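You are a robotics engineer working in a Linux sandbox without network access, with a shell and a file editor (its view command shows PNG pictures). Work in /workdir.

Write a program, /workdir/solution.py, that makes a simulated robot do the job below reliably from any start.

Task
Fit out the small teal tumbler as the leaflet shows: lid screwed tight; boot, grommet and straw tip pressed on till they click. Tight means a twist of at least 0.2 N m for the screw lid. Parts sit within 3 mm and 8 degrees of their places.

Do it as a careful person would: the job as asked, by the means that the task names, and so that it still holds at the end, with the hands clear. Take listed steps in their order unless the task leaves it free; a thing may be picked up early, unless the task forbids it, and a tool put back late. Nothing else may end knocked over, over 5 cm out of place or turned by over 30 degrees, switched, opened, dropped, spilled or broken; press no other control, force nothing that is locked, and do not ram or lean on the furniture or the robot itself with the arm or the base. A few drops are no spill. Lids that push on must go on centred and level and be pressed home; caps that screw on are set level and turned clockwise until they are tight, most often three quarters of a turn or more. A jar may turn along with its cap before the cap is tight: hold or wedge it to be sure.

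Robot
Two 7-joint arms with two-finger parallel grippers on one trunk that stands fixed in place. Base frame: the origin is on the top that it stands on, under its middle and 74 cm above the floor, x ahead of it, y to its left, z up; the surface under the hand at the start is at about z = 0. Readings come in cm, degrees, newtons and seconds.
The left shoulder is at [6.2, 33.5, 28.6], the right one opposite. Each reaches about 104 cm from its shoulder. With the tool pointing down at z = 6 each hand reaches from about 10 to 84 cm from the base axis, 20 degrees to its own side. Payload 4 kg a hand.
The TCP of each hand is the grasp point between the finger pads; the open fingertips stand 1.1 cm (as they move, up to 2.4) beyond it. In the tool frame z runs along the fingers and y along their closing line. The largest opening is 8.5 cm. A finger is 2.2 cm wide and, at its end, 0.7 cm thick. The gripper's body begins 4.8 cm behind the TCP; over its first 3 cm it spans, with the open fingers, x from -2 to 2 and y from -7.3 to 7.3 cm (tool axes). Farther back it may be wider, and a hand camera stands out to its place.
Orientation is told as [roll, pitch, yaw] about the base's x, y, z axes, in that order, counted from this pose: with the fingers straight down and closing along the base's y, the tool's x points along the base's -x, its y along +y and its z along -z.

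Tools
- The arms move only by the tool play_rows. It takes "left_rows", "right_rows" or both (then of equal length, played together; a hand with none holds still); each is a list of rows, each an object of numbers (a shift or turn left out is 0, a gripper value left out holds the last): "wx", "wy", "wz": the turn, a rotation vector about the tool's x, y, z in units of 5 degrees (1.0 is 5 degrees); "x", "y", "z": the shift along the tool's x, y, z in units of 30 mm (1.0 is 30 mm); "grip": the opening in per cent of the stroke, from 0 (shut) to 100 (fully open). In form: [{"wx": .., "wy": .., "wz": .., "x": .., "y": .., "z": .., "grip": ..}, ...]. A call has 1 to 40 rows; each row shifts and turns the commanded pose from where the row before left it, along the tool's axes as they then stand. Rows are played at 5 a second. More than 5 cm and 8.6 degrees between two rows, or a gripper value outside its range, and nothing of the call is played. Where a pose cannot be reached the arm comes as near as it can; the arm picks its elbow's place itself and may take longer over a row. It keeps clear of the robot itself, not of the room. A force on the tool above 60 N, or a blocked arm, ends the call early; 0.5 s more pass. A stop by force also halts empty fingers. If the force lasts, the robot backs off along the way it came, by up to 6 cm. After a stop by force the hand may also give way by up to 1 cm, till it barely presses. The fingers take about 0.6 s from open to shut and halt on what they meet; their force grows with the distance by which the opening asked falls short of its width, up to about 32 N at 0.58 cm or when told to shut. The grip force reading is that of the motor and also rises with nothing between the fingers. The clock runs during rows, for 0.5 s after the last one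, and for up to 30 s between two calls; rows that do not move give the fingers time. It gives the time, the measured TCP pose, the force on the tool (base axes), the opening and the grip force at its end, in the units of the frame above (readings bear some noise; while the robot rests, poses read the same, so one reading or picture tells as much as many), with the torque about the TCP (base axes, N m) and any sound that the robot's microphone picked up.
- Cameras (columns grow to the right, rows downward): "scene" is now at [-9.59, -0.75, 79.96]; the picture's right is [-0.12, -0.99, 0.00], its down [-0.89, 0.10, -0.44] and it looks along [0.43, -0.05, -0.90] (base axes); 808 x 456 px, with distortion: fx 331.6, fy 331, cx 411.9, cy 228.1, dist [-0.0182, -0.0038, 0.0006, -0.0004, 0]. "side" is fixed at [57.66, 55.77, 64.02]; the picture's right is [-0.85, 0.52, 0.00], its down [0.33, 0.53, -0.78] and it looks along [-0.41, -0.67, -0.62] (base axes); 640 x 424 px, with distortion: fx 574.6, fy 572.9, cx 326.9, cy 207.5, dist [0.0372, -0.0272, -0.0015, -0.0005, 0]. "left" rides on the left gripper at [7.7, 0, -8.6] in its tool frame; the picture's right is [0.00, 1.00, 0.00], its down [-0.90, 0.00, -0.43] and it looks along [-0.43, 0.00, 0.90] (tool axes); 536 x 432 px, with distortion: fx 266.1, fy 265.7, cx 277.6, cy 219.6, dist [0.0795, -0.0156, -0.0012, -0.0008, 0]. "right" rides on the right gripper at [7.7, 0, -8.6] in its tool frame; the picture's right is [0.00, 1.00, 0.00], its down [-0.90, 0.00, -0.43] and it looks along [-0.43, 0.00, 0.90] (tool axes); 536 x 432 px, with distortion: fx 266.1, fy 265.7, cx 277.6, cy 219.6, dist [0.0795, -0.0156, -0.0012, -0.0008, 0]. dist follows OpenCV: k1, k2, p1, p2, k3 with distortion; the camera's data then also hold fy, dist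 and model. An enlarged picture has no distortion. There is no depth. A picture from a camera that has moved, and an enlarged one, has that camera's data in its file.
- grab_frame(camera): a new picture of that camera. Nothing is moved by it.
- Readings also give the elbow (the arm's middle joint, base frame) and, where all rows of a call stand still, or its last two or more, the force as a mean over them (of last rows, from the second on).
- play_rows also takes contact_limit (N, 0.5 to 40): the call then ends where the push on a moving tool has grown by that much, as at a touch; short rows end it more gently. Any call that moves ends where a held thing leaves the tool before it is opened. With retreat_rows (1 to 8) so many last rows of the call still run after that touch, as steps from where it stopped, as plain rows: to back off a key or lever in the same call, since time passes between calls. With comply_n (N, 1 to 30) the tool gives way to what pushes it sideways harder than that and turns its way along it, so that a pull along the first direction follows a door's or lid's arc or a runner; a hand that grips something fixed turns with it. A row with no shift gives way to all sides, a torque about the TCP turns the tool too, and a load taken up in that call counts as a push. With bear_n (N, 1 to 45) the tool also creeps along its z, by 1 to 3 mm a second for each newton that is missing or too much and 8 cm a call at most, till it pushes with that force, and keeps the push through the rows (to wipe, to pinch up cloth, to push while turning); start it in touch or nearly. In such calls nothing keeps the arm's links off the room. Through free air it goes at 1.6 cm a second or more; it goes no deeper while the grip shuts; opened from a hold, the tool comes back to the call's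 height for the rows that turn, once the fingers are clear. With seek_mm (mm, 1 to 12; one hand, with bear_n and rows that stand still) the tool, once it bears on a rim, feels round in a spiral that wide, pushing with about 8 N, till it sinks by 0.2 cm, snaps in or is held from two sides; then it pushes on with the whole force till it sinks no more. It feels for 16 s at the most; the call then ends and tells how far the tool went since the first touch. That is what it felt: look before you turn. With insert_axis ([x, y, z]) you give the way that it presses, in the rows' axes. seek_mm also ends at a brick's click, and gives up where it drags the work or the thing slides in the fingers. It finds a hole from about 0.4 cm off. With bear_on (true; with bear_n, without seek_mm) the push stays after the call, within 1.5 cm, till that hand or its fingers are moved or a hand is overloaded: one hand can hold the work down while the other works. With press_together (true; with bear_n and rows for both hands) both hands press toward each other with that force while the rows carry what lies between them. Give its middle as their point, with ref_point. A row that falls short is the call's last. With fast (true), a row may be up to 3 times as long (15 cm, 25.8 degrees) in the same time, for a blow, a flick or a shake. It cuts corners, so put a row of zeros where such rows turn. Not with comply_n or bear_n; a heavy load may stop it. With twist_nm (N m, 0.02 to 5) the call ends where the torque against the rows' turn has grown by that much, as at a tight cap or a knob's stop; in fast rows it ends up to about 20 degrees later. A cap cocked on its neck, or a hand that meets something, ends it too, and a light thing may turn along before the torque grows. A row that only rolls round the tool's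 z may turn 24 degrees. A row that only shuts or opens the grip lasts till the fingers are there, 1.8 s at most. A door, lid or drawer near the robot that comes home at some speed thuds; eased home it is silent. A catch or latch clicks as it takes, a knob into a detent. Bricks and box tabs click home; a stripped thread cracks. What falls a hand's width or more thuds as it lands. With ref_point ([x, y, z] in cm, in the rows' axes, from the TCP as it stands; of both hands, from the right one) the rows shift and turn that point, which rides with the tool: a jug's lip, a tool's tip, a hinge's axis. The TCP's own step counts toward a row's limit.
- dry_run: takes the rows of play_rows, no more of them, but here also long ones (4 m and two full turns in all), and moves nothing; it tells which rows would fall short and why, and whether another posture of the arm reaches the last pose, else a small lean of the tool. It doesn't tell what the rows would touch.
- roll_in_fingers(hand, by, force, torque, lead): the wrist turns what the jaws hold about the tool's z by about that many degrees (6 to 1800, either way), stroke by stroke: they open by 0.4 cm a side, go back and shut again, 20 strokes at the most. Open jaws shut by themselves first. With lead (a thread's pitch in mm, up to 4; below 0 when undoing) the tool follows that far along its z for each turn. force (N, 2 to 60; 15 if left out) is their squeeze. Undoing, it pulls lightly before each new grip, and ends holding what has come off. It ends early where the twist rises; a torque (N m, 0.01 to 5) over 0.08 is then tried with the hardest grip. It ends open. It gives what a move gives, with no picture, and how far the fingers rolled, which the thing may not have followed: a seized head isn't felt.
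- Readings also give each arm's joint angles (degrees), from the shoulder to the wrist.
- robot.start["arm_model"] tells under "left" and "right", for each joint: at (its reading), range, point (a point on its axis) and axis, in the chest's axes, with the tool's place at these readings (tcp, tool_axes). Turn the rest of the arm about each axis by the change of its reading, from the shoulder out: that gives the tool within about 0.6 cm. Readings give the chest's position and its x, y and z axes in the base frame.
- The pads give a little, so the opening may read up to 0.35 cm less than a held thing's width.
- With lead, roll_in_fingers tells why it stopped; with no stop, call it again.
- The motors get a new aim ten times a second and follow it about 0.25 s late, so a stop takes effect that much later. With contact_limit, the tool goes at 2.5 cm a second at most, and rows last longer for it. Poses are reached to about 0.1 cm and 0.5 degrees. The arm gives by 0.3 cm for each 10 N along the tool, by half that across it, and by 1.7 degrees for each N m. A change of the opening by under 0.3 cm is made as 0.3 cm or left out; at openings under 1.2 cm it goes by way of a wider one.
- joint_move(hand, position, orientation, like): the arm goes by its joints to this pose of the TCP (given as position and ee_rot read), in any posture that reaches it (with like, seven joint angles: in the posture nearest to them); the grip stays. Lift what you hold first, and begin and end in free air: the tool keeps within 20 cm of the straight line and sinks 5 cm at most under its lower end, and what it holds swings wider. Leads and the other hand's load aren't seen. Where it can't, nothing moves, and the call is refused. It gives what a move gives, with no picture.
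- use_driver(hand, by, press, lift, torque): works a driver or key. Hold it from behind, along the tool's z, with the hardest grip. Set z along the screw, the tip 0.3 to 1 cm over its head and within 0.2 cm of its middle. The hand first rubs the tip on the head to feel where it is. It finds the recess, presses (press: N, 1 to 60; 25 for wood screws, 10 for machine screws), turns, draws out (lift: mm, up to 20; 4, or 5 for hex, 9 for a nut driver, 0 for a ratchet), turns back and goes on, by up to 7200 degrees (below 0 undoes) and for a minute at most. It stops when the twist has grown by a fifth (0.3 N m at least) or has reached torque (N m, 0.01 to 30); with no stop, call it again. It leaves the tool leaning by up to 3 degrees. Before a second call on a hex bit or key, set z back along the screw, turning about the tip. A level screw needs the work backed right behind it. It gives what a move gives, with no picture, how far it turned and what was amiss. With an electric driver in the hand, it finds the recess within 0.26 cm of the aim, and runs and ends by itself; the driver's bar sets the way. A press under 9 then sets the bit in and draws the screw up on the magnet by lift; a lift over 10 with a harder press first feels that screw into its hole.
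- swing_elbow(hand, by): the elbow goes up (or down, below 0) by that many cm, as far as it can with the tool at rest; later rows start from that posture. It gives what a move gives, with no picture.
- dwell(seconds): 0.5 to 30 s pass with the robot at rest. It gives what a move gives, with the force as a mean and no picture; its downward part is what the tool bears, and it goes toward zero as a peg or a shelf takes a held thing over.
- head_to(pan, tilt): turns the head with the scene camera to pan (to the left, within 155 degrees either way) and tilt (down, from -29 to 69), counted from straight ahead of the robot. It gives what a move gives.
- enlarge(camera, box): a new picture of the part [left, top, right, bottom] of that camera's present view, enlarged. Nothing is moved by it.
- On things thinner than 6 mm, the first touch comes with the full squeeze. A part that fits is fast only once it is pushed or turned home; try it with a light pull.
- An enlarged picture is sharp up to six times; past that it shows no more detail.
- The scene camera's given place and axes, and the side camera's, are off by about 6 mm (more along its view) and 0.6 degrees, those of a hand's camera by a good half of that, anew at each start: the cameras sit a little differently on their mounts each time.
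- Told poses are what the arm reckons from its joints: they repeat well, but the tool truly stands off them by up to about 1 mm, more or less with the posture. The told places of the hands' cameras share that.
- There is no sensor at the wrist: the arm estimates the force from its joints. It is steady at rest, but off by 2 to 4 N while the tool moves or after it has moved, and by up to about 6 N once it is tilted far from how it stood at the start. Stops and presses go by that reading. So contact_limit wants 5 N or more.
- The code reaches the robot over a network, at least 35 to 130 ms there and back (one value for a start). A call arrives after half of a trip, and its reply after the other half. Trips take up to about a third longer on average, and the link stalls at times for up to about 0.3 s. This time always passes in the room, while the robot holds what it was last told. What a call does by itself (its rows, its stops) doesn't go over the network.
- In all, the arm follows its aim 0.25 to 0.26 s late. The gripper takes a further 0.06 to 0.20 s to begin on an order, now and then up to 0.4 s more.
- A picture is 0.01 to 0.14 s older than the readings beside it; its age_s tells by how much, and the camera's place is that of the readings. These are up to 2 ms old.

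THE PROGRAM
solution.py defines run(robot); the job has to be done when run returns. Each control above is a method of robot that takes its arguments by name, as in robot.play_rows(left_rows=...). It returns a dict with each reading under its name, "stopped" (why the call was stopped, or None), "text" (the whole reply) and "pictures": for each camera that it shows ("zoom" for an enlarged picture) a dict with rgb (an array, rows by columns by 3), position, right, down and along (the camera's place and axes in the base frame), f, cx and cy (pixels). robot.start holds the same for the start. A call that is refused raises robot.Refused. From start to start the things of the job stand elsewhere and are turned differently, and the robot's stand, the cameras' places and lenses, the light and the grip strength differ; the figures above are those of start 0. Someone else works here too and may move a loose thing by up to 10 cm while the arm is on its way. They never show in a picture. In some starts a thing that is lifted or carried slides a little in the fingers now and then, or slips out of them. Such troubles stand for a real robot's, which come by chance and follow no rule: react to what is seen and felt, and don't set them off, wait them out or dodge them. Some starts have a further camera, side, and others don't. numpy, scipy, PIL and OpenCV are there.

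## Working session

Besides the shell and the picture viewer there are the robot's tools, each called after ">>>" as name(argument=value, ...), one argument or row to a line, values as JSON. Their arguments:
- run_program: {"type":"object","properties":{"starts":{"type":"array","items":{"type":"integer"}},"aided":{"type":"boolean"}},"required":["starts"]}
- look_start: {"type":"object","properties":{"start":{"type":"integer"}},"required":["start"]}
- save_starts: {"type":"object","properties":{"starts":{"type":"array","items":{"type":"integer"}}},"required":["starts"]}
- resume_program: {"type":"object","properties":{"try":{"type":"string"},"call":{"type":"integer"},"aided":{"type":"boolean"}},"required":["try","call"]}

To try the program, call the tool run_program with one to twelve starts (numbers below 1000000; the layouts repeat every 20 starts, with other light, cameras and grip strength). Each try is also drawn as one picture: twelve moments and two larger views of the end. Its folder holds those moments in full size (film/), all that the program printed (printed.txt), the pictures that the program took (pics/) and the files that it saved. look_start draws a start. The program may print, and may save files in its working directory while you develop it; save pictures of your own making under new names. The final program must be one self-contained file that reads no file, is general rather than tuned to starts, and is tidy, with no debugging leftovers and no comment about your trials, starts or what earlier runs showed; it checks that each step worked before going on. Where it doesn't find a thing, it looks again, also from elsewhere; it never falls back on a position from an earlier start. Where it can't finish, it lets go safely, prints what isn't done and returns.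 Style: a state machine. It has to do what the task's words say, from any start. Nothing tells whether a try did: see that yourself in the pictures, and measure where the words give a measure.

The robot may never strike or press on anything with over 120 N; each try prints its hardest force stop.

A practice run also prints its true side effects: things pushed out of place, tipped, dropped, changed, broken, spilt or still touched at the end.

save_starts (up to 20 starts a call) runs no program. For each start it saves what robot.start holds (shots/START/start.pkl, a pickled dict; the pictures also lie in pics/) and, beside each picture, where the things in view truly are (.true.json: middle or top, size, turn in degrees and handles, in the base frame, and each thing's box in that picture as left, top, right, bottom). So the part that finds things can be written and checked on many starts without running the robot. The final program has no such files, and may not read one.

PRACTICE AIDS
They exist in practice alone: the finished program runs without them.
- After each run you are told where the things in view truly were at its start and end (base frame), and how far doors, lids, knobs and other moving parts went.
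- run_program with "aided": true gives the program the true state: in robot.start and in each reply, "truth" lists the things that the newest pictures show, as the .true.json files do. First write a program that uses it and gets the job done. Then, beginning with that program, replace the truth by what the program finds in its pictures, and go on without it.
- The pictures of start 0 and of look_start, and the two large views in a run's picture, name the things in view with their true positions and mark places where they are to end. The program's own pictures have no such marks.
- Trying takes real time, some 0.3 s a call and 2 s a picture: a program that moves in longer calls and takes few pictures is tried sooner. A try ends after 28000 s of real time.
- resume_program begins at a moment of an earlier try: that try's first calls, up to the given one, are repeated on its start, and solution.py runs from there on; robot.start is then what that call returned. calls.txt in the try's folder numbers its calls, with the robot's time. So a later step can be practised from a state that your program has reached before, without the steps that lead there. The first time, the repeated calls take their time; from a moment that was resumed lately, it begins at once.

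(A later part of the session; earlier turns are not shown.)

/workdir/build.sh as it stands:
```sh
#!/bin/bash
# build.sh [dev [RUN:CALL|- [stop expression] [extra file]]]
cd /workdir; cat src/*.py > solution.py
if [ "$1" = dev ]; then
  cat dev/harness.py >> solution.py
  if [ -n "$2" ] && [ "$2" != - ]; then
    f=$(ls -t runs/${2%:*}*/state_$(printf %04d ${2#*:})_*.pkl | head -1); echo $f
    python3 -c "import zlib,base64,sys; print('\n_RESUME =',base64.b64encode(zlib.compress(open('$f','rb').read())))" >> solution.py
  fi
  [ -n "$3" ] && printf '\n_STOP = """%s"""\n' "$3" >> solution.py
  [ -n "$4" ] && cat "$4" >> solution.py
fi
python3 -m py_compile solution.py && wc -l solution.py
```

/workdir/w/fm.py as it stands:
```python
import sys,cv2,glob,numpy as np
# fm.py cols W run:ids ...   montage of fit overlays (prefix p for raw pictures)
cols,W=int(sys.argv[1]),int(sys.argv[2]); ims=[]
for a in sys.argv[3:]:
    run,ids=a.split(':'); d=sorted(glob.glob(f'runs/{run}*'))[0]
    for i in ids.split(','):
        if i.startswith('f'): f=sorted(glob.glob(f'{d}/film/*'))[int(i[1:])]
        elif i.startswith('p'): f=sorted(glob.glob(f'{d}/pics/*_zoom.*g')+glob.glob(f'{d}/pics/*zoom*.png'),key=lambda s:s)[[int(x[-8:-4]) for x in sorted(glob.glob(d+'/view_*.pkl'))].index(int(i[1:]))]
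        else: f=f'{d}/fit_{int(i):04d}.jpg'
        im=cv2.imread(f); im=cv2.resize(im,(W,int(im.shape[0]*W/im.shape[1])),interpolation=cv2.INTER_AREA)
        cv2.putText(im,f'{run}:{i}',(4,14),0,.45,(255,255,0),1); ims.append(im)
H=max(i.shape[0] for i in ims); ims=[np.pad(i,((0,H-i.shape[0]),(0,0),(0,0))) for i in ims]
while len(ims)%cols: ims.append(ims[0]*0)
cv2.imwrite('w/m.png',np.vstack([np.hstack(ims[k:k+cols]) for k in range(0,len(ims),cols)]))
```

```bash
cd /workdir; ./build.sh dev; cat w/lg.sh
```

```text
2217 solution.py
#!/bin/bash
# lg.sh RUN [from] [to] [v]: compact log
d=$(ls -d /workdir/runs/$1* | head -1)
python3 - "$d/log.txt" "${2:-0}" "${3:-99999}" "${4:-}" <<'P'
import sys,re
f,a,b,v=sys.argv[1],int(sys.argv[2]),int(sys.argv[3]),sys.argv[4]; n=0
for l in open(f):
    l=l.rstrip(); m=re.match(r'  (\d+) ',l)
    if m: n=int(m[1])
    if not a<=n<=b: continue
    if m and 'v' not in v:
        if 'enlarge' in l: print(' ',n,'look',l.split()[2]); continue
        if not re.search(r'heard|reach|stop|force|touch|twist|block|grip0\.0|left the',l.split(' w=')[-1]+l[:22]): continue
    if m and ' joint ' in l and 'j' not in v and l.rstrip()[-1].isdigit(): continue
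    if l.startswith('   after') and re.match(r'   after (next|recover|survey|prepare)',l): continue
    if l.startswith('== next') or 'fit review' in l and 'r' not in v or 'fit calibrate' in l or 'fit register' in l: continue
    l=re.sub(r"stopped in row (\d+).*",r"STOP\1",l).replace("{'contact_limit':","{c"); l=re.sub(r" age \d+| Mz=\S+","",l); l=re.sub(r'\[ +','[',l); l=re.sub(r' +\]',']',l); l=re.sub(r'(?<=\S) +',' ',l).replace(', ',',').replace("'",'')
    print(l[:260])
P
```

>>> run_program(
  starts=[0,1,2,3],
  aided=true,
)

```text
start 0: the program ran to its end; ended at 640 s after 411 calls; force stops 0; side effects: none; picture: runs/021_start0/film.png
truly, at the start (base frame, cm): silicone boot middle [21.5, -1.5, 1.3], turned -82.0 degrees; ring handle middle [23.3, 15.6, 5.9], turned -69.0 degrees; seal ring middle [20.3, 25.0, 2.9], turned -69.0 degrees; drinking straw middle [32.9, -24.4, 9.1], turned -108.0 degrees; daisy topper middle [23.8, -16.8, 3.2], turned -108.0 degrees; small teal tumbler middle [35.5, 17.6, 4.6], turned -57.0 degrees; screw lid middle [32.1, -15.8, 2.8], turned -73.0 degrees; straw grommet middle [25.4, -11.6, 2.0], turned -108.0 degrees; straw tip middle [22.1, -22.1, 3.9], turned -108.0 degrees; tumbler leaflet middle [54.3, -0.3, 13.3], turned -91.0 degrees; cup parts board middle [27.6, 21.1, 4.6], turned -69.0 degrees; lid parts board middle [29.5, -18.6, 1.7], turned -108.0 degrees
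truly, at the end (base frame, cm): silicone boot middle [21.5, -1.5, 1.3], turned -125.0 degrees; ring handle middle [20.1, -1.8, 8.4], turned -165.0 degrees; seal ring middle [21.5, -1.4, 12.9], turned -97.0 degrees; drinking straw middle [21.6, -1.5, 10.1], turned -17.0 degrees; daisy topper middle [21.5, -1.5, 15.3], turned -108.0 degrees; small teal tumbler middle [21.5, -1.5, 6.8], turned -74.0 degrees; screw lid middle [21.5, -1.5, 12.8], turned 158.0 degrees; straw grommet middle [21.5, -1.5, 14.0], turned -93.0 degrees; straw tip middle [21.5, -1.5, 19.4], turned -153.0 degrees
[288] straw: it has moved
[411] The tumbler is fitted out.
cpu 63

start 1: the program ran to its end; ended at 1296 s after 702 calls; force stops 0; side effects: none; picture: runs/021_start1/film.png
truly, at the start (base frame, cm): silicone boot middle [25.3, 5.5, 1.3], turned -111.0 degrees; ring handle middle [24.3, 23.9, 5.9], turned -94.0 degrees; seal ring middle [25.5, 33.8, 2.9], turned -94.0 degrees; drinking straw middle [29.7, -18.2, 9.1], turned -106.0 degrees; daisy topper middle [20.4, -10.9, 3.2], turned -106.0 degrees; small teal tumbler middle [38.4, 32.6, 4.6], turned -98.0 degrees; screw lid middle [28.3, -9.7, 2.8], turned -141.0 degrees; straw grommet middle [21.9, -5.6, 2.0], turned -106.0 degrees; straw tip middle [18.9, -16.2, 3.9], turned -106.0 degrees; tumbler leaflet middle [54.2, 3.2, 13.3], turned -92.0 degrees; lid parts board middle [26.2, -12.5, 1.7], turned -106.0 degrees; cup parts board middle [30.5, 27.1, 4.6], turned -94.0 degrees
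truly, at the end (base frame, cm): silicone boot middle [25.3, 5.7, 1.3], turned -157.0 degrees; ring handle middle [23.9, 5.3, 8.4], turned -164.0 degrees; seal ring middle [25.2, 5.7, 12.9], turned -95.0 degrees; drinking straw middle [25.2, 5.8, 10.1], turned -44.0 degrees; daisy topper middle [20.4, -10.9, 3.2], turned -106.0 degrees; small teal tumbler middle [25.3, 5.7, 6.8], turned -29.0 degrees; screw lid middle [25.3, 5.7, 12.8], turned 120.0 degrees; straw grommet middle [25.3, 5.7, 14.0], turned -134.0 degrees; straw tip middle [18.9, -16.2, 3.9], turned -106.0 degrees
[298] straw: it is not seen in its place
[352] straw: it is nowhere to be seen
[406] straw: it is nowhere to be seen
[419] straw: it is not where it was seen
[471] straw: it is nowhere to be seen
[484] straw: it is not where it was seen
[537] straw: it is nowhere to be seen
[590] straw: it is nowhere to be seen
[643] straw: it is nowhere to be seen
[696] straw: it is nowhere to be seen
[702] Not done: straw, daisy, tip
cpu 189

start 2: the program ran to its end; ended at 785 s after 491 calls; force stops 0; side effects: none; picture: runs/021_start2/film.png
truly, at the start (base frame, cm): silicone boot middle [27.3, -13.5, 1.3], turned -86.0 degrees; ring handle middle [26.4, 9.2, 5.9], turned -98.0 degrees; seal ring middle [28.3, 19.0, 2.9], turned -98.0 degrees; drinking straw middle [39.5, -34.5, 9.1], turned -87.0 degrees; daisy topper middle [28.2, -30.6, 3.2], turned -87.0 degrees; small teal tumbler middle [40.0, 1.9, 4.6], turned -100.0 degrees; screw lid middle [36.7, -21.4, 2.8], turned -123.0 degrees; straw grommet middle [27.9, -25.1, 2.0], turned -87.0 degrees; straw tip middle [28.5, -36.1, 3.9], turned -87.0 degrees; tumbler leaflet middle [59.0, -11.1, 13.3], turned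 -90.0 degrees; cup parts board middle [32.9, 12.0, 4.6], turned -98.0 degrees; lid parts board middle [34.2, -30.2, 1.7], turned -87.0 degrees; mica tub middle [66.5, -72.0, 3.5], turned -75.0 degrees
truly, at the end (base frame, cm): silicone boot middle [27.5, -13.9, 1.3], turned -130.0 degrees; ring handle middle [26.1, -14.3, 8.4], turned -163.0 degrees; seal ring middle [27.5, -13.9, 12.9], turned -159.0 degrees; drinking straw middle [27.4, -13.9, 10.1], turned -68.0 degrees; daisy topper middle [27.5, -13.9, 15.3], turned -104.0 degrees; small teal tumbler middle [27.5, -13.9, 6.8], turned -177.0 degrees; screw lid middle [27.5, -13.9, 12.8], turned 103.0 degrees; straw grommet middle [27.5, -13.9, 14.0], turned -70.0 degrees; straw tip middle [27.4, -13.9, 19.3], turned -28.0 degrees
[43] tumbler: the tumbler is not seen in the fingers
[51] tumbler: the tumbler is not seen in the fingers
[56] tumbler: the tumbler is not seen in the fingers
[491] The tumbler is fitted out.
cpu 79

start 3: the program ran to its end; ended at 813 s after 409 calls; force stops 0; side effects: none; picture: runs/021_start3/film.png
truly, at the start (base frame, cm): silicone boot middle [18.8, -4.2, 1.3], turned -89.0 degrees; ring handle middle [20.4, 12.2, 5.9], turned -86.0 degrees; seal ring middle [20.2, 22.1, 2.9], turned -86.0 degrees; drinking straw middle [28.6, -28.1, 9.1], turned -106.0 degrees; daisy topper middle [19.2, -20.8, 3.2], turned -106.0 degrees; small teal tumbler middle [35.3, 10.7, 4.6], turned -6.0 degrees; screw lid middle [36.0, -15.6, 2.2], turned -9.0 degrees; straw grommet middle [20.7, -15.5, 2.0], turned -106.0 degrees; straw tip middle [17.7, -26.1, 3.9], turned -106.0 degrees; tumbler leaflet middle [51.0, -2.0, 13.3], turned -92.0 degrees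; lid parts board middle [25.0, -22.5, 1.7], turned -106.0 degrees; cup parts board middle [26.1, 16.3, 4.6], turned -86.0 degrees; mica tub middle [56.5, -67.0, 3.5], turned -74.0 degrees
truly, at the end (base frame, cm): silicone boot middle [18.9, -4.3, 1.3], turned -134.0 degrees; ring handle middle [17.5, -4.7, 8.4], turned -165.0 degrees; seal ring middle [19.0, -4.2, 12.9], turned -70.0 degrees; drinking straw middle [28.6, -28.1, 9.1], turned -106.0 degrees; daisy topper middle [19.2, -20.9, 3.2], turned -106.0 degrees; small teal tumbler middle [18.9, -4.3, 6.8], turned -179.0 degrees; screw lid middle [18.9, -4.3, 12.9], turned -52.0 degrees; straw grommet middle [20.7, -15.6, 2.0], turned -106.0 degrees; straw tip middle [17.7, -26.1, 3.9], turned -106.0 degrees
[215] lid: the right arm finds no free way
[230] lid: it is not where it was seen
[243] lid: it is not where it was seen
[294] lid: it is nowhere to be seen
[303] lid: the tumbler is not seen standing
[313] lid: it is not where it was seen
[326] lid: it is not where it was seen
[339] lid: it is not where it was seen
[352] lid: it is not where it was seen
[403] lid: it is nowhere to be seen
[409] Not done: lid, grommet, straw, daisy, tip
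cpu 182
```

```bash
cd /workdir; w/lg.sh 021_start1 262 305; echo ------; w/lg.sh 021_start3 165 232
```

```text
  263 r n2 t=405.0 p=[25.41,5.78,16.52] r=[-0.4,0.4,-163.3] F=[-0.5,-2.3,18.6] w=2.13 T[25.4,5.8,13.9]/0 T[25.4,5.8,6.7]/0 heard: snap
   after insert cpu 0.0: grommet at [25.34 5.6 13.96] err [-0.06 -0.1 -0.04] tilt 0.0/0
== check grommet [265]
  267 look right
     fit see_cup score 0.72 shown 0.86 step [0.07 0.16 0.] [-0. -0.05 3.38]
     fit <genexpr>:grommet score 0.84 shown 1.00 step [-0.01 0. 0.01] [-0.02 -0.03 -0.]
     fit <genexpr>:grommet score 0.84 shown 1.00 step [-0.02 -0. -0.01] [-0.11 -0.01 -0.]
   after check cpu 0.5: grommet at [25.41 5.76 13.96] err [0.01 0.06 -0.04] tilt 0.0/0
== inspect straw [267]
  271 look right
     look_for 0.78 straw at [29.84 -18.41 9.33] err [0.14 -0.21 0.23] tilt 0.1/0
     fit settled:straw score 0.79 shown 0.90 step [-0.03 0.04 0.] [-0. -0. -0.]
   after inspect cpu 1.3: straw at [29.77 -18.3 9.1] err [0.07 -0.1 0.] tilt 0.0/0
== pick straw [271]
  274 look right
     fit pick:straw score 0.92 shown 0.91 step [-0.02 -0.01 0.] [0.01 -0.01 0.]
  277 r grip0.0 t=425.0 p=[29.74,-18.3,18.05] r=[0.2,0.1,120.2] F=[1.4,0.4,2.4] w=0.8 T[29.7,-18.3,9.1]/0 T[25.4,5.7,6.8]/0
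   after pick cpu 0.2: straw at [29.71 -18.3 13.05] err [0.01 -0.1 0.05] tilt 0.0/0
== line_up straw [278]
  282 look right
     fit <genexpr> score 0.78 shown 0.89 step [-0.09 -0.03 0.] [-0.29 0.35 -0.]
     fit <genexpr> score 0.80 shown 0.87 step [-0.59 0.01 0.59] [-0.1 1.55 -0.01]
     fit see_cup score 0.70 shown 0.77 step [0.14 -0.01 -0.] [-0. 0. 0.84]
     held straw at [25.47 5.71 28.14] err [0.07 0.01 -0.06] tilt 0.7/0 | top grommet at [25.56 5.75 13.96] err [0.16 0.05 -0.04] tilt 0.0/0
  284 look right
     fit <genexpr> score 0.77 shown 0.42 step [-0.03 0.08 0.] [0.11 1.54 -0.1]
     fit <genexpr> score 0.94 shown 0.45 step [-0.7 0.05 1.47] [0.01 2.57 -0.31]
     fit see_cup score 0.81 shown 0.86 step [-0.02 -0. 0.] [-0. -0.07 -0.16]
     held straw at [25.16 5.62 23.39] err [-0.34 -0.08 -1.51] tilt 2.7/0 | top grommet at [25.54 5.75 13.96] err [0.14 0.05 -0.04] tilt 0.0/0
   after line_up cpu 0.6: straw at [25.16 5.62 23.39] err [-0.34 -0.08 -1.51] tilt 2.7/0
== insert straw [284]
  289 r n25 t=444.3 p=[26.37,6.01,24.82] r=[-0.1,-2.8,-164.9] F=[-0.3,-0.2,1.4] w=0.76 T[25.6,5.8,16.0]/5 T[25.4,5.7,6.8]/0 {c 6.0} STOP19
  290 r n9 t=445.4 p=[26.36,6.05,24.69] r=[-0.2,-2.8,-164.9] F=[0.1,0.4,1.3] w=0.76 T[25.6,5.8,15.8]/5 T[25.4,5.8,6.8]/0 {c 6.0} STOP3
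  291 r n9 t=446.5 p=[26.3,6.06,24.49] r=[-0.2,-2.8,-164.9] F=[0.1,0.2,0.4] w=0.76 T[25.6,5.9,15.6]/5 T[25.3,5.8,6.8]/1 {c 6.0} STOP3
   after insert cpu 0.0: straw at [25.54 5.75 10.1] err [0.34 -0.05 0.] tilt 0.0/3
== check straw [295]
  298 look right
     fit see_cup score 0.73 shown 0.93 step [-0.18 -0.02 -0.] [-0.01 -0.03 0.32]
     fit see_lean score 0.58 shown 0.37 step [0. -0. -0.] [1.03 1.96 -0.]
     fit <genexpr>:straw score 0.59 shown 0.36 step [-0.01 -0. -0.1] [-0.08 -0.26 -1.02]
     fit <genexpr>:straw score 0.69 shown 0.34 step [0.09 -0.01 -0.57] [-0.09 -2.51 -0.07]
   after check cpu 0.5: straw: none
!! straw: it is not seen in its place
== recover straw [298]
== survey straw [300]
  305 look scene
------
  167 look right
     fit <genexpr> score 0.75 shown 1.00 step [-0.09 0.05 0.01] [-0.45 0.27 -0.44]
     fit <genexpr> score 0.73 shown 0.99 step [-0.13 0.05 0.06] [-0.53 -0.34 -0.35]
     fit see_cup score 0.78 shown 0.46 step [0.04 0.02 0.] [-0.01 0. -0.1]
     held lid at [18.92 -4.35 18.77] err [0.02 -0.05 0.07] tilt 0.8/1 | top seal at [18.93 -4.23 12.93] err [0.03 -0.03 0.03] tilt 0.0/0
  169 look right
     fit <genexpr> score 0.70 shown 1.00 step [-0.02 -0. 0.01] [0.02 -0.1 0.01]
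     fit <genexpr> score 0.71 shown 1.00 step [-0.04 -0. 0.04] [-0.12 -0.54 -0.07]
     fit see_cup score 0.71 shown 0.34 step [-0.01 -0.05 0.] [-0.01 0.01 -0.01]
     held lid at [18.96 -4.26 15.5] err [0.06 -0.06 0.1] tilt 0.1/1 | top seal at [18.92 -4.28 12.93] err [0.02 -0.08 0.03] tilt 0.0/0
   after line_up cpu 0.6: lid at [18.96 -4.26 15.5] err [0.06 -0.06 0.1] tilt 0.1/1
== insert lid [169]
  174 r n10 t=286.5 p=[18.97,-4.56,14.98] r=[-0.7,14.8,-75.4] F=[-0.2,-0.7,0.4] w=5.96 T[18.9,-4.2,13.4]/1 T[18.8,-4.3,6.8]/1 {c 6.0} STOP5
  175 r n7 t=287.6 p=[19.02,-4.56,14.98] r=[-0.8,14.9,-75.5] F=[0.3,-0.2,1.1] w=5.96 T[18.9,-4.2,13.4]/1 T[18.9,-4.3,6.8]/1 {c 6.0} STOP3
   after insert cpu 0.0: lid at [18.92 -4.28 13.3] err [0.02 0.12 -0.] tilt 0.0/0
== check lid [177]
  179 look right
     fit see_cup score 0.75 shown 0.53 step [-0.04 -0.01 -0.] [-0.02 0.02 0.38]
     fit <genexpr>:lid score 0.75 shown 1.00 step [0.02 -0.09 0.11] [0.31 0.2 -0.04]
     fit <genexpr>:lid score 0.74 shown 1.00 step [0.03 -0.1 0.09] [0.31 0.19 0.]
   after check cpu 0.5: lid at [18.9 -4.38 13.41] err [-0. 0.02 0.11] tilt 0.4/0
== run_down lid [179]
  183 look right
     fit onto_lid:lid score 0.76 shown 1.00 step [0.05 -0.02 -0.06] [-0.23 0.19 0.]
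  186 r grip0.0 t=304.6 p=[18.97,-4.37,14.98] r=[0.0,0.1,14.9] F=[1.2,1.1,0.7] w=5.96 T[18.9,-4.4,13.3]/0 T[18.9,-4.4,6.8]/0
  198 look left
     fit onto_lid:lid score 0.84 shown 1.00 step [0.03 0.1 -0.08] [-0.3 -0.39 -0.]
  201 l grip0.0 t=339.3 p=[18.96,-4.32,14.78] r=[-0.2,0.1,164.8] F=[0.3,-1.4,1.7] w=5.84 T[19.0,-4.3,13.1]/0 T[19.0,-4.3,6.8]/0
   MOVED ring handle [18.1,-5.5,8.4] [17.5,-4.7,8.4] 0
  206 look left
   after run_down cpu 1.2: lid at [18.98 -4.29 12.96] err [0.08 0.01 0.06] tilt 0.4/0
== tighten lid [206]
  212 look left
     fit onto_lid:lid score 0.75 shown 1.00 step [0.05 0.1 -0.1] [-0.25 0.13 0.]
   after tighten cpu 1.9: lid at [19.03 -4.19 12.96] err [0.13 0.11 0.06] tilt 0.4/0
!! lid: the right arm finds no free way
== recover lid [215]
== survey lid [218]
  223 look scene
  224 look scene
  225 look scene
     look_for 0.28 lid at [24.54 -5.26 1.03] err [5.64 -0.96 -11.87] tilt 5.2/0
     look_for 0.68 grommet at [20.62 -15.75 1.95] err [-0.08 -0.15 -0.05] tilt 0.0/0
     look_for 0.89 straw at [28.66 -28.51 9.04] err [0.06 -0.41 -0.06] tilt 0.4/0
     look_for 0.77 daisy at [19.13 -21.09 3.13] err [-0.07 -0.19 -0.07] tilt 3.2/0
     look_for 0.79 tip at [17.53 -26.36 3.91] err [-0.17 -0.26 0.01] tilt 4.8/0
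     look_for 0.36 lid at [23.9 -5.02 2.35] err [5. -0.72 -10.55] tilt 26.0/0
== inspect lid [225]
  230 look right
     look_for 0.14 lid at [25.28 -3.43 2.27] err [6.38 0.87 -10.63] tilt 148.1/0
     look_for 0.25 lid at [24.96 -2.13 3.27] err [6.06 2.17 -9.63] tilt 85.2/0
   after inspect cpu 3.0: lid: none
!! lid: it is not where it was seen
== recover lid [230]
== survey lid [232]
```

```bash
cd /workdir; w/lg.sh 021_start2 25 66; echo; w/lg.sh 021_start0 280 300
```

```text
  25 look scene
  26 look scene
  27 look scene
     look_for 0.81 boot at [27.94 -14.07 1.01] err [0.64 -0.57 -0.29] tilt 0.1/0
     look_for 0.75 tumbler at [41.43 1.32 3.04] err [1.43 -0.58 -1.56] tilt 90.2/90
     look_for 0.63 handle at [25.45 9.72 6.05] err [-0.95 0.52 0.15] tilt 0.3/0
     look_for 0.84 seal at [28.92 18.47 2.19] err [0.62 -0.53 -0.71] tilt 0.0/0
     look_for 0.87 lid at [37.29 -21.92 2.71] err [0.59 -0.52 -0.09] tilt 0.0/0
     look_for 0.74 grommet at [28.5 -25.64 1.96] err [0.6 -0.54 -0.04] tilt 0.0/0
     look_for 0.73 straw at [40.05 -34.87 10.69] err [0.55 -0.37 1.59] tilt 0.4/0
     look_for 0.73 daisy at [29.24 -31.45 2.35] err [1.04 -0.85 -0.85] tilt 2.1/0
     look_for 0.86 tip at [29.15 -36.55 3.91] err [0.65 -0.45 0.01] tilt 2.8/0
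== inspect boot [27]
  32 look right
     look_for 0.82 boot at [27.28 -13.4 1.23] err [-0.02 0.1 -0.07] tilt 0.4/0
     fit settled:boot score 0.82 shown 1.00 step [0. 0. -0.] [-0. -0. 0.]
   after inspect cpu 1.6: boot at [27.26 -13.4 1.27] err [-0.04 0.1 -0.03] tilt 0.0/0
== inspect tumbler [32]
  35 look right
     look_for 0.55 tumbler at [40.59 1.68 3.48] err [0.59 -0.22 -1.12] tilt 96.6/90
     fit settled:tumbler score 0.62 shown 1.00 step [-0.03 -0.01 0.] [-0.59 -1.76 -0.04]
   after inspect cpu 1.9: tumbler at [40.6 1.68 3.37] err [0.6 -0.22 -1.23] tilt 98.5/90
== pick tumbler [35]
  38 look right
     fit pick:tumbler score 0.46 shown 1.00 step [0.18 0.19 -0.] [0.39 0.93 -0.4]
  41 r grip0.0 t=70.8 p=[41.22,1.5,4.4] r=[15.3,11.7,-13.8] F=[0.4,-1.7,3.2] w=5.77 T[40.0,1.8,4.7]/90
   after pick cpu 0.8: tumbler at [40.81 1.9 7.36] err [0.81 0.1 -1.24] tilt 97.4/90
== hand_over tumbler [42]
  43 look right
     fit <genexpr> score 0.20 shown 0.87 step [0.31 0.16 -0.] [-0.1 0.4 2.5]
     fit <genexpr> score 0.30 shown 0.96 step [0.43 0.17 0.77] [1. 7.37 0.61]
   after hand_over cpu 0.2: tumbler at [40.81 1.9 7.36] err [0.81 0.1 -1.24] tilt 97.4/90
!! tumbler: the tumbler is not seen in the fingers
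== recover tumbler [43]
== survey tumbler [44]
  48 look scene
  49 look scene
  50 look scene
     look_for 0.82 handle at [26.09 9.3 6.11] err [-0.31 0.1 0.21] tilt 0.2/0
     look_for 0.85 seal at [28.51 19.13 2.18] err [0.21 0.13 -0.72] tilt 1.2/0
     look_for 0.86 lid at [36.6 -21.4 2.74] err [-0.1 0. -0.06] tilt 0.0/0
     look_for 0.74 grommet at [27.78 -25.1 1.96] err [-0.12 0. -0.04] tilt 0.0/0
     look_for 0.68 straw at [39.3 -34.41 10.69] err [-0.2 0.09 1.59] tilt 0.3/0
     look_for 0.72 daisy at [28.49 -30.9 2.35] err [0.29 -0.3 -0.85] tilt 2.2/0
     look_for 0.87 tip at [28.77 -36.39 3.11] err [0.27 -0.29 -0.79] tilt 3.6/0
== line_up tumbler [50]
   after line_up cpu 0.0: tumbler at [34.29 -44.95 45.93] err [-0.91 -0.05 -1.07] tilt 109.9/102
== hand_over tumbler [50]
  51 look right
     fit <genexpr> score 0.26 shown 0.84 step [0.33 -0.1 0.] [-0.2 0.8 1.12]
     fit <genexpr> score 0.34 shown 0.78 step [0.99 -0.01 -1.13] [-0.17 10.06 0.86]
   after hand_over cpu 0.2: tumbler at [34.29 -44.95 45.93] err [-0.91 -0.05 -1.07] tilt 109.9/102
!! tumbler: the tumbler is not seen in the fingers
== recover tumbler [51]
== survey tumbler [52]
  53 look scene
  54 look scene
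  55 look scene
     look_for 0.81 handle at [26.05 9.25 6.08] err [-0.35 0.05 0.18] tilt 0.3/0
     look_for 0.84 seal at [28.47 19.1 2.18] err [0.17 0.1 -0.72] tilt 1.2/0
     look_for 0.85 lid at [36.57 -21.42 2.74] err [-0.13 -0.02 -0.06] tilt 0.0/0
     look_for 0.74 grommet at [27.75 -25.12 1.96] err [-0.15 -0.02 -0.04] tilt 0.0/0
     look_for 0.73 straw at [39.25 -34.43 10.69] err [-0.25 0.07 1.59] tilt 0.1/0
     look_for 0.71 daisy at [28.06 -30.6 3.12] err [-0.14 0. -0.08] tilt 0.0/0
     look_for 0.86 tip at [28.73 -36.39 3.11] err [0.23 -0.29 -0.79] tilt 3.4/0
== line_up tumbler [55]
   after line_up cpu 0.0: tumbler at [34.29 -44.95 45.89] err [-0.91 -0.05 -1.11] tilt 109.9/102
== hand_over tumbler [55]
  56 look right
     fit <genexpr> score 0.26 shown 0.87 step [0.33 -0.05 0.] [-0.13 1.06 0.76]
     fit <genexpr> score 0.37 shown 0.88 step [1.02 0. -0.61] [-0.01 12.97 -0.2]
   after hand_over cpu 0.2: tumbler at [34.29 -44.95 45.89] err [-0.91 -0.05 -1.11] tilt 109.9/102
!! tumbler: the tumbler is not seen in the fingers
== recover tumbler [56]
== survey tumbler [57]
  58 look scene
  59 look scene
  60 look scene
     look_for 0.82 handle at [25.99 9.2 6.08] err [-0.41 0. 0.18] tilt 0.4/0
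     look_for 0.83 seal at [28.09 18.91 2.88] err [-0.21 -0.09 -0.02] tilt 0.5/0
     look_for 0.86 lid at [36.56 -21.44 2.73] err [-0.14 -0.04 -0.07] tilt 0.0/0
     look_for 0.74 grommet at [27.72 -25.13 1.96] err [-0.18 -0.03 -0.04] tilt 0.0/0
     look_for 0.73 straw at [39.2 -34.46 10.7] err [-0.3 0.04 1.6] tilt 0.3/0
     look_for 0.71 daisy at [28.43 -30.92 2.35] err [0.23 -0.32 -0.85] tilt 2.0/0
     look_for 0.86 tip at [28.29 -36.01 3.91] err [-0.21 0.09 0.01] tilt 3.2/0
== line_up tumbler [60]
   after line_up cpu 0.0: tumbler at [34.29 -44.95 45.89] err [-0.91 -0.05 -1.11] tilt 109.9/102
== hand_over tumbler [60]
  61 look right
     fit <genexpr> score 0.27 shown 0.87 step [0.33 -0.05 0.] [-0.13 1.14 0.71]
     fit <genexpr> score 0.44 shown 0.85 step [0.99 0.04 -0.86] [0.28 11.15 -0.78]

  285 look right
     look_for 0.62 straw at [33.44 -24.12 10.37] err [0.54 0.28 1.27] tilt 0.1/0
     fit settled:straw score 0.52 shown 1.00 step [0.04 0.02 -0.] [0. 0. 0.]
   after inspect cpu 1.4: straw at [33.56 -24.05 10.7] err [0.66 0.35 1.6] tilt 0.0/0
== pick straw [285]
  288 look right
     fit pick:straw score 0.43 shown 1.00 step [0.33 0.09 -0.] [0.01 0. -0.]
   after pick cpu 0.2: straw at [33.56 -24.05 10.7] err [0.66 0.35 1.6] tilt 0.0/0
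!! straw: it has moved
== recover straw [288]
== survey straw [290]
  292 look scene
  293 look scene
  294 look scene
     look_for 0.86 straw at [32.82 -24.37 9.03] err [-0.08 0.03 -0.07] tilt 0.2/0
     look_for 0.74 daisy at [24.12 -17. 2.36] err [0.32 -0.2 -0.84] tilt 3.0/0
     look_for 0.83 tip at [22.03 -22. 3.9] err [-0.07 0.1 -0.] tilt 3.8/0
== inspect straw [294]
  297 look right
     look_for 0.84 straw at [32.96 -24.4 9.03] err [0.06 0. -0.07] tilt 0.1/0
     fit settled:straw score 0.84 shown 0.90 step [-0. -0.01 -0.] [0. 0. 0.]
   after inspect cpu 1.3: straw at [32.98 -24.39 9.1] err [0.08 0.01 -0.] tilt 0.0/0
== pick straw [297]
  300 look right
     fit pick:straw score 0.88 shown 0.90 step [-0.03 -0. -0.] [0. 0. 0.]
```

```bash
cd /workdir; python3 w/fm.py 2 760 021_start2:25,35,38,43; grep -E "fit (register|_place|review)" runs/021_start2/log.txt | head -30; cat w/vw.py w/st.py w/ed.py
```

```text
     fit register score 0.78 shown 1.00 step [-0.02  0.14 -0.  ] [0.09 0.02 0.  ]
     fit register score 0.78 shown 1.00 step [-0.01 -0.   -0.01] [0.   0.01 0.  ]
     fit register score 0.80 shown 1.00 step [-0.13  0.28  0.04] [ 0.17  0.08 -0.01]
     fit review:board score 0.81 shown 0.24 step [-0.76  0.51  0.  ] [ 0.    0.   -0.14]
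     fit review:lid score 0.71 shown 0.12 step [-0.59  0.55 -0.  ] [0. 0. 0.]
     fit review:grommet score 0.75 shown 0.53 step [-0.64  0.55 -0.  ] [-0.  0. -0.]
     fit review:board score 0.79 shown 0.24 step [-0.47  0.65 -0.  ] [-0.    0.   -0.43]
     fit review:leaflet score 0.91 shown 0.18 step [ 0.27 -0.44  0.  ] [-0.   -0.   -0.18]
     fit register score 0.67 shown 1.00 step [ 0.53 -0.45  0.51] [ 0.03  0.05 -0.33]
     fit register score 0.83 shown 1.00 step [-0.26 -0.37  0.  ] [-0.22  0.14  0.01]
     fit register score 0.83 shown 1.00 step [-0.28 -0.33  0.01] [-0.2   0.16  0.  ]
     fit review:board score 0.94 shown 0.70 step [-0.08 -0.05  0.  ] [ 0.    0.01 -0.02]
     fit review:post score 0.92 shown 0.50 step [-0.48  0.54  0.  ] [-0.02 -0.   -0.  ]
     fit review:seal score 0.93 shown 1.00 step [0.08 0.04 0.  ] [ 0. -0.  0.]
     fit review:board score 0.92 shown 0.26 step [ 0.09 -0.08 -0.  ] [-0.01 -0.02  0.02]
     fit review:post score 0.68 shown 0.41 step [ 0.06 -0.06 -0.  ] [-0.02  0.    0.  ]
     fit review:board score 0.81 shown 0.27 step [-0.12 -0.09 -0.  ] [-0.02 -0.   -0.27]
     fit review:grommet score 0.67 shown 0.70 step [-0.   -0.07 -0.  ] [-0.  0. -0.]
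     fit review:daisy score 0.61 shown 0.42 step [-0.37 -0.14  0.  ] [ 0.   -0.    0.21]
     fit review:board score 0.97 shown 0.29 step [0.28 0.17 0.  ] [ 0.03 -0.    0.12]
     fit review:daisy score 0.53 shown 0.77 step [ 0.19 -0.04  0.01] [-0.01 -0.    0.76]
     fit review:tip score 0.00 shown 0.00 step [0. 0. 0.] [0. 0. 0.]
     fit review:board score 0.97 shown 0.98 step [ 0.11  0.07 -0.  ] [ 0.   -0.05 -0.23]
     fit review:tip score 0.84 shown 1.00 step [ 0.42  0.18 -0.  ] [-0.   -0.   -0.01]
     fit review:board score 0.93 shown 0.20 step [-0.22 -0.01  0.  ] [-0.    0.   -0.16]
     fit review:tip score 0.65 shown 1.00 step [-0.2  -0.15  0.  ] [0.   0.   0.01]
     fit review:board score 0.97 shown 0.34 step [ 0.15 -0.1  -0.  ] [ 0.01 -0.    0.09]
import glob,pickle,sys,os,json,cv2,numpy as np
for _f in sorted(glob.glob('/workdir/src/[0-6]*.py')): exec(compile(open(_f).read(),_f,'exec'))
np.set_printoptions(precision=2,suppress=True,linewidth=200)
NAME=dict(boot='silicone boot',tumbler='small teal tumbler',handle='ring handle',seal='seal ring',lid='screw lid',grommet='straw grommet',straw='drinking straw',daisy='daisy topper',tip='straw tip')
def rundir(r): return sorted(glob.glob(f'/workdir/runs/{r}*'))[0]
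def load(r,n):
    d=rundir(r); ids=sorted(int(x[-8:-4]) for x in glob.glob(d+'/view_*.pkl'))
    pics=sorted(glob.glob(d+'/pics/*_zoom.png'),key=lambda s:int(os.path.basename(s).split('_')[0]))
    D=pickle.load(open(f'{d}/view_{n:04d}.pkl','rb')); rgb=cv2.imread(pics[ids.index(n)-len(ids)])[...,::-1]
    scr=[b for p,o,h in D['tools'].values() for b in moved(finger_blocks(o),p)] if D['camera'][2,3]<70 else []
    v=View(dict(rgb=rgb,f=D['f'],cx=D['middle'][0],cy=D['middle'][1]),D['camera'],D['cast'],scr); v.im=rgb[...,::-1].copy(); v.k=0
    room=Room()
    for i,t in enumerate(room.fixtures+room.parts): t.pose=D['poses'][t.name+str(i)*(t.name=='board')]
    for p in room.parts: p.fitted=p.name in D.get('fitted',())
    return v,room,D
def draw(v,bodies,screens=()):
    P,px,_,w=v.outline(bodies,5/v.scale(bodies[0].pose[:3,3])); s=v.shows(P,list(screens))
    for q in px[s]: cv2.circle(v.im,(int(round(q[0])),int(round(q[1]))),1,((0,0,255),(0,255,0),(255,80,0),(0,220,255))[v.k%4],-1)
    v.k+=1
def show(vs,cols=3,W=480):
    ims=[getattr(v,'im',v) for v in vs]; ims=[cv2.resize(i,(W,int(i.shape[0]*W/i.shape[1])),interpolation=cv2.INTER_AREA) for i in ims]
    H=max(i.shape[0] for i in ims); ims=[np.pad(i,((0,H-i.shape[0]),(0,0),(0,0))) for i in ims]
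    while len(ims)%cols: ims.append(ims[0]*0)
    cv2.imwrite('/workdir/w/m.png',np.vstack([np.hstack(ims[k:k+cols]) for k in range(0,len(ims),cols)]))
def err(part,pose,D):
    t=D['truth'].get(NAME[part.name])
    return f"{part.name} err {part.middle(pose)-t['centre']} tilt {between(pose[:3,2],UP):.0f}/{t['tilt']}" if t else f'{part.name} {part.middle(pose)}'
import glob,pickle,io,time,sys,numpy as np
for _f in sorted(glob.glob('/workdir/src/[0-7]*.py')): exec(compile(open(_f).read(),_f,'exec'))
np.set_printoptions(precision=2,suppress=True,linewidth=200)
def state(r,n):
    f=sorted(glob.glob(f'/workdir/runs/{r}*/state_{n:04d}_*.pkl'),key=__import__('os').path.getmtime)[-1]
    start={f'{s}_{k}':[0,0,0] for s in SIDES for k in('position','ee_rot')}
    job=Job(SimpleNamespace(start=start)); objs=[job, job.link, job.room, *job.arms, *job.room.fixtures, *job.room.parts]
    class U(pickle.Unpickler):
        def persistent_load(self,k):
            if isinstance(k,int): return objs[k]
            return globals()[k[1]] if k[0]=='c' else State[k[1]] if k[0]=='s' else job.room.parts[k[1]].grasps[min(k[2],len(job.room.parts[k[1]].grasps)-1)]
    for o,d in zip(objs,U(open(f,'rb')).load()[1]): vars(o).update(d)
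    return job
def sub(f,a,b,c=1):
    f='/workdir/'+f if '/' in f else [x for x in __import__('glob').glob(f'/workdir/src/{f}*')][0]
    s=open(f).read(); assert s.count(a)>=1,('MISSING',f,a); assert c==0 or s.count(a)==1,('MANY',f,a); open(f,'w').write(s.replace(a,b))
```

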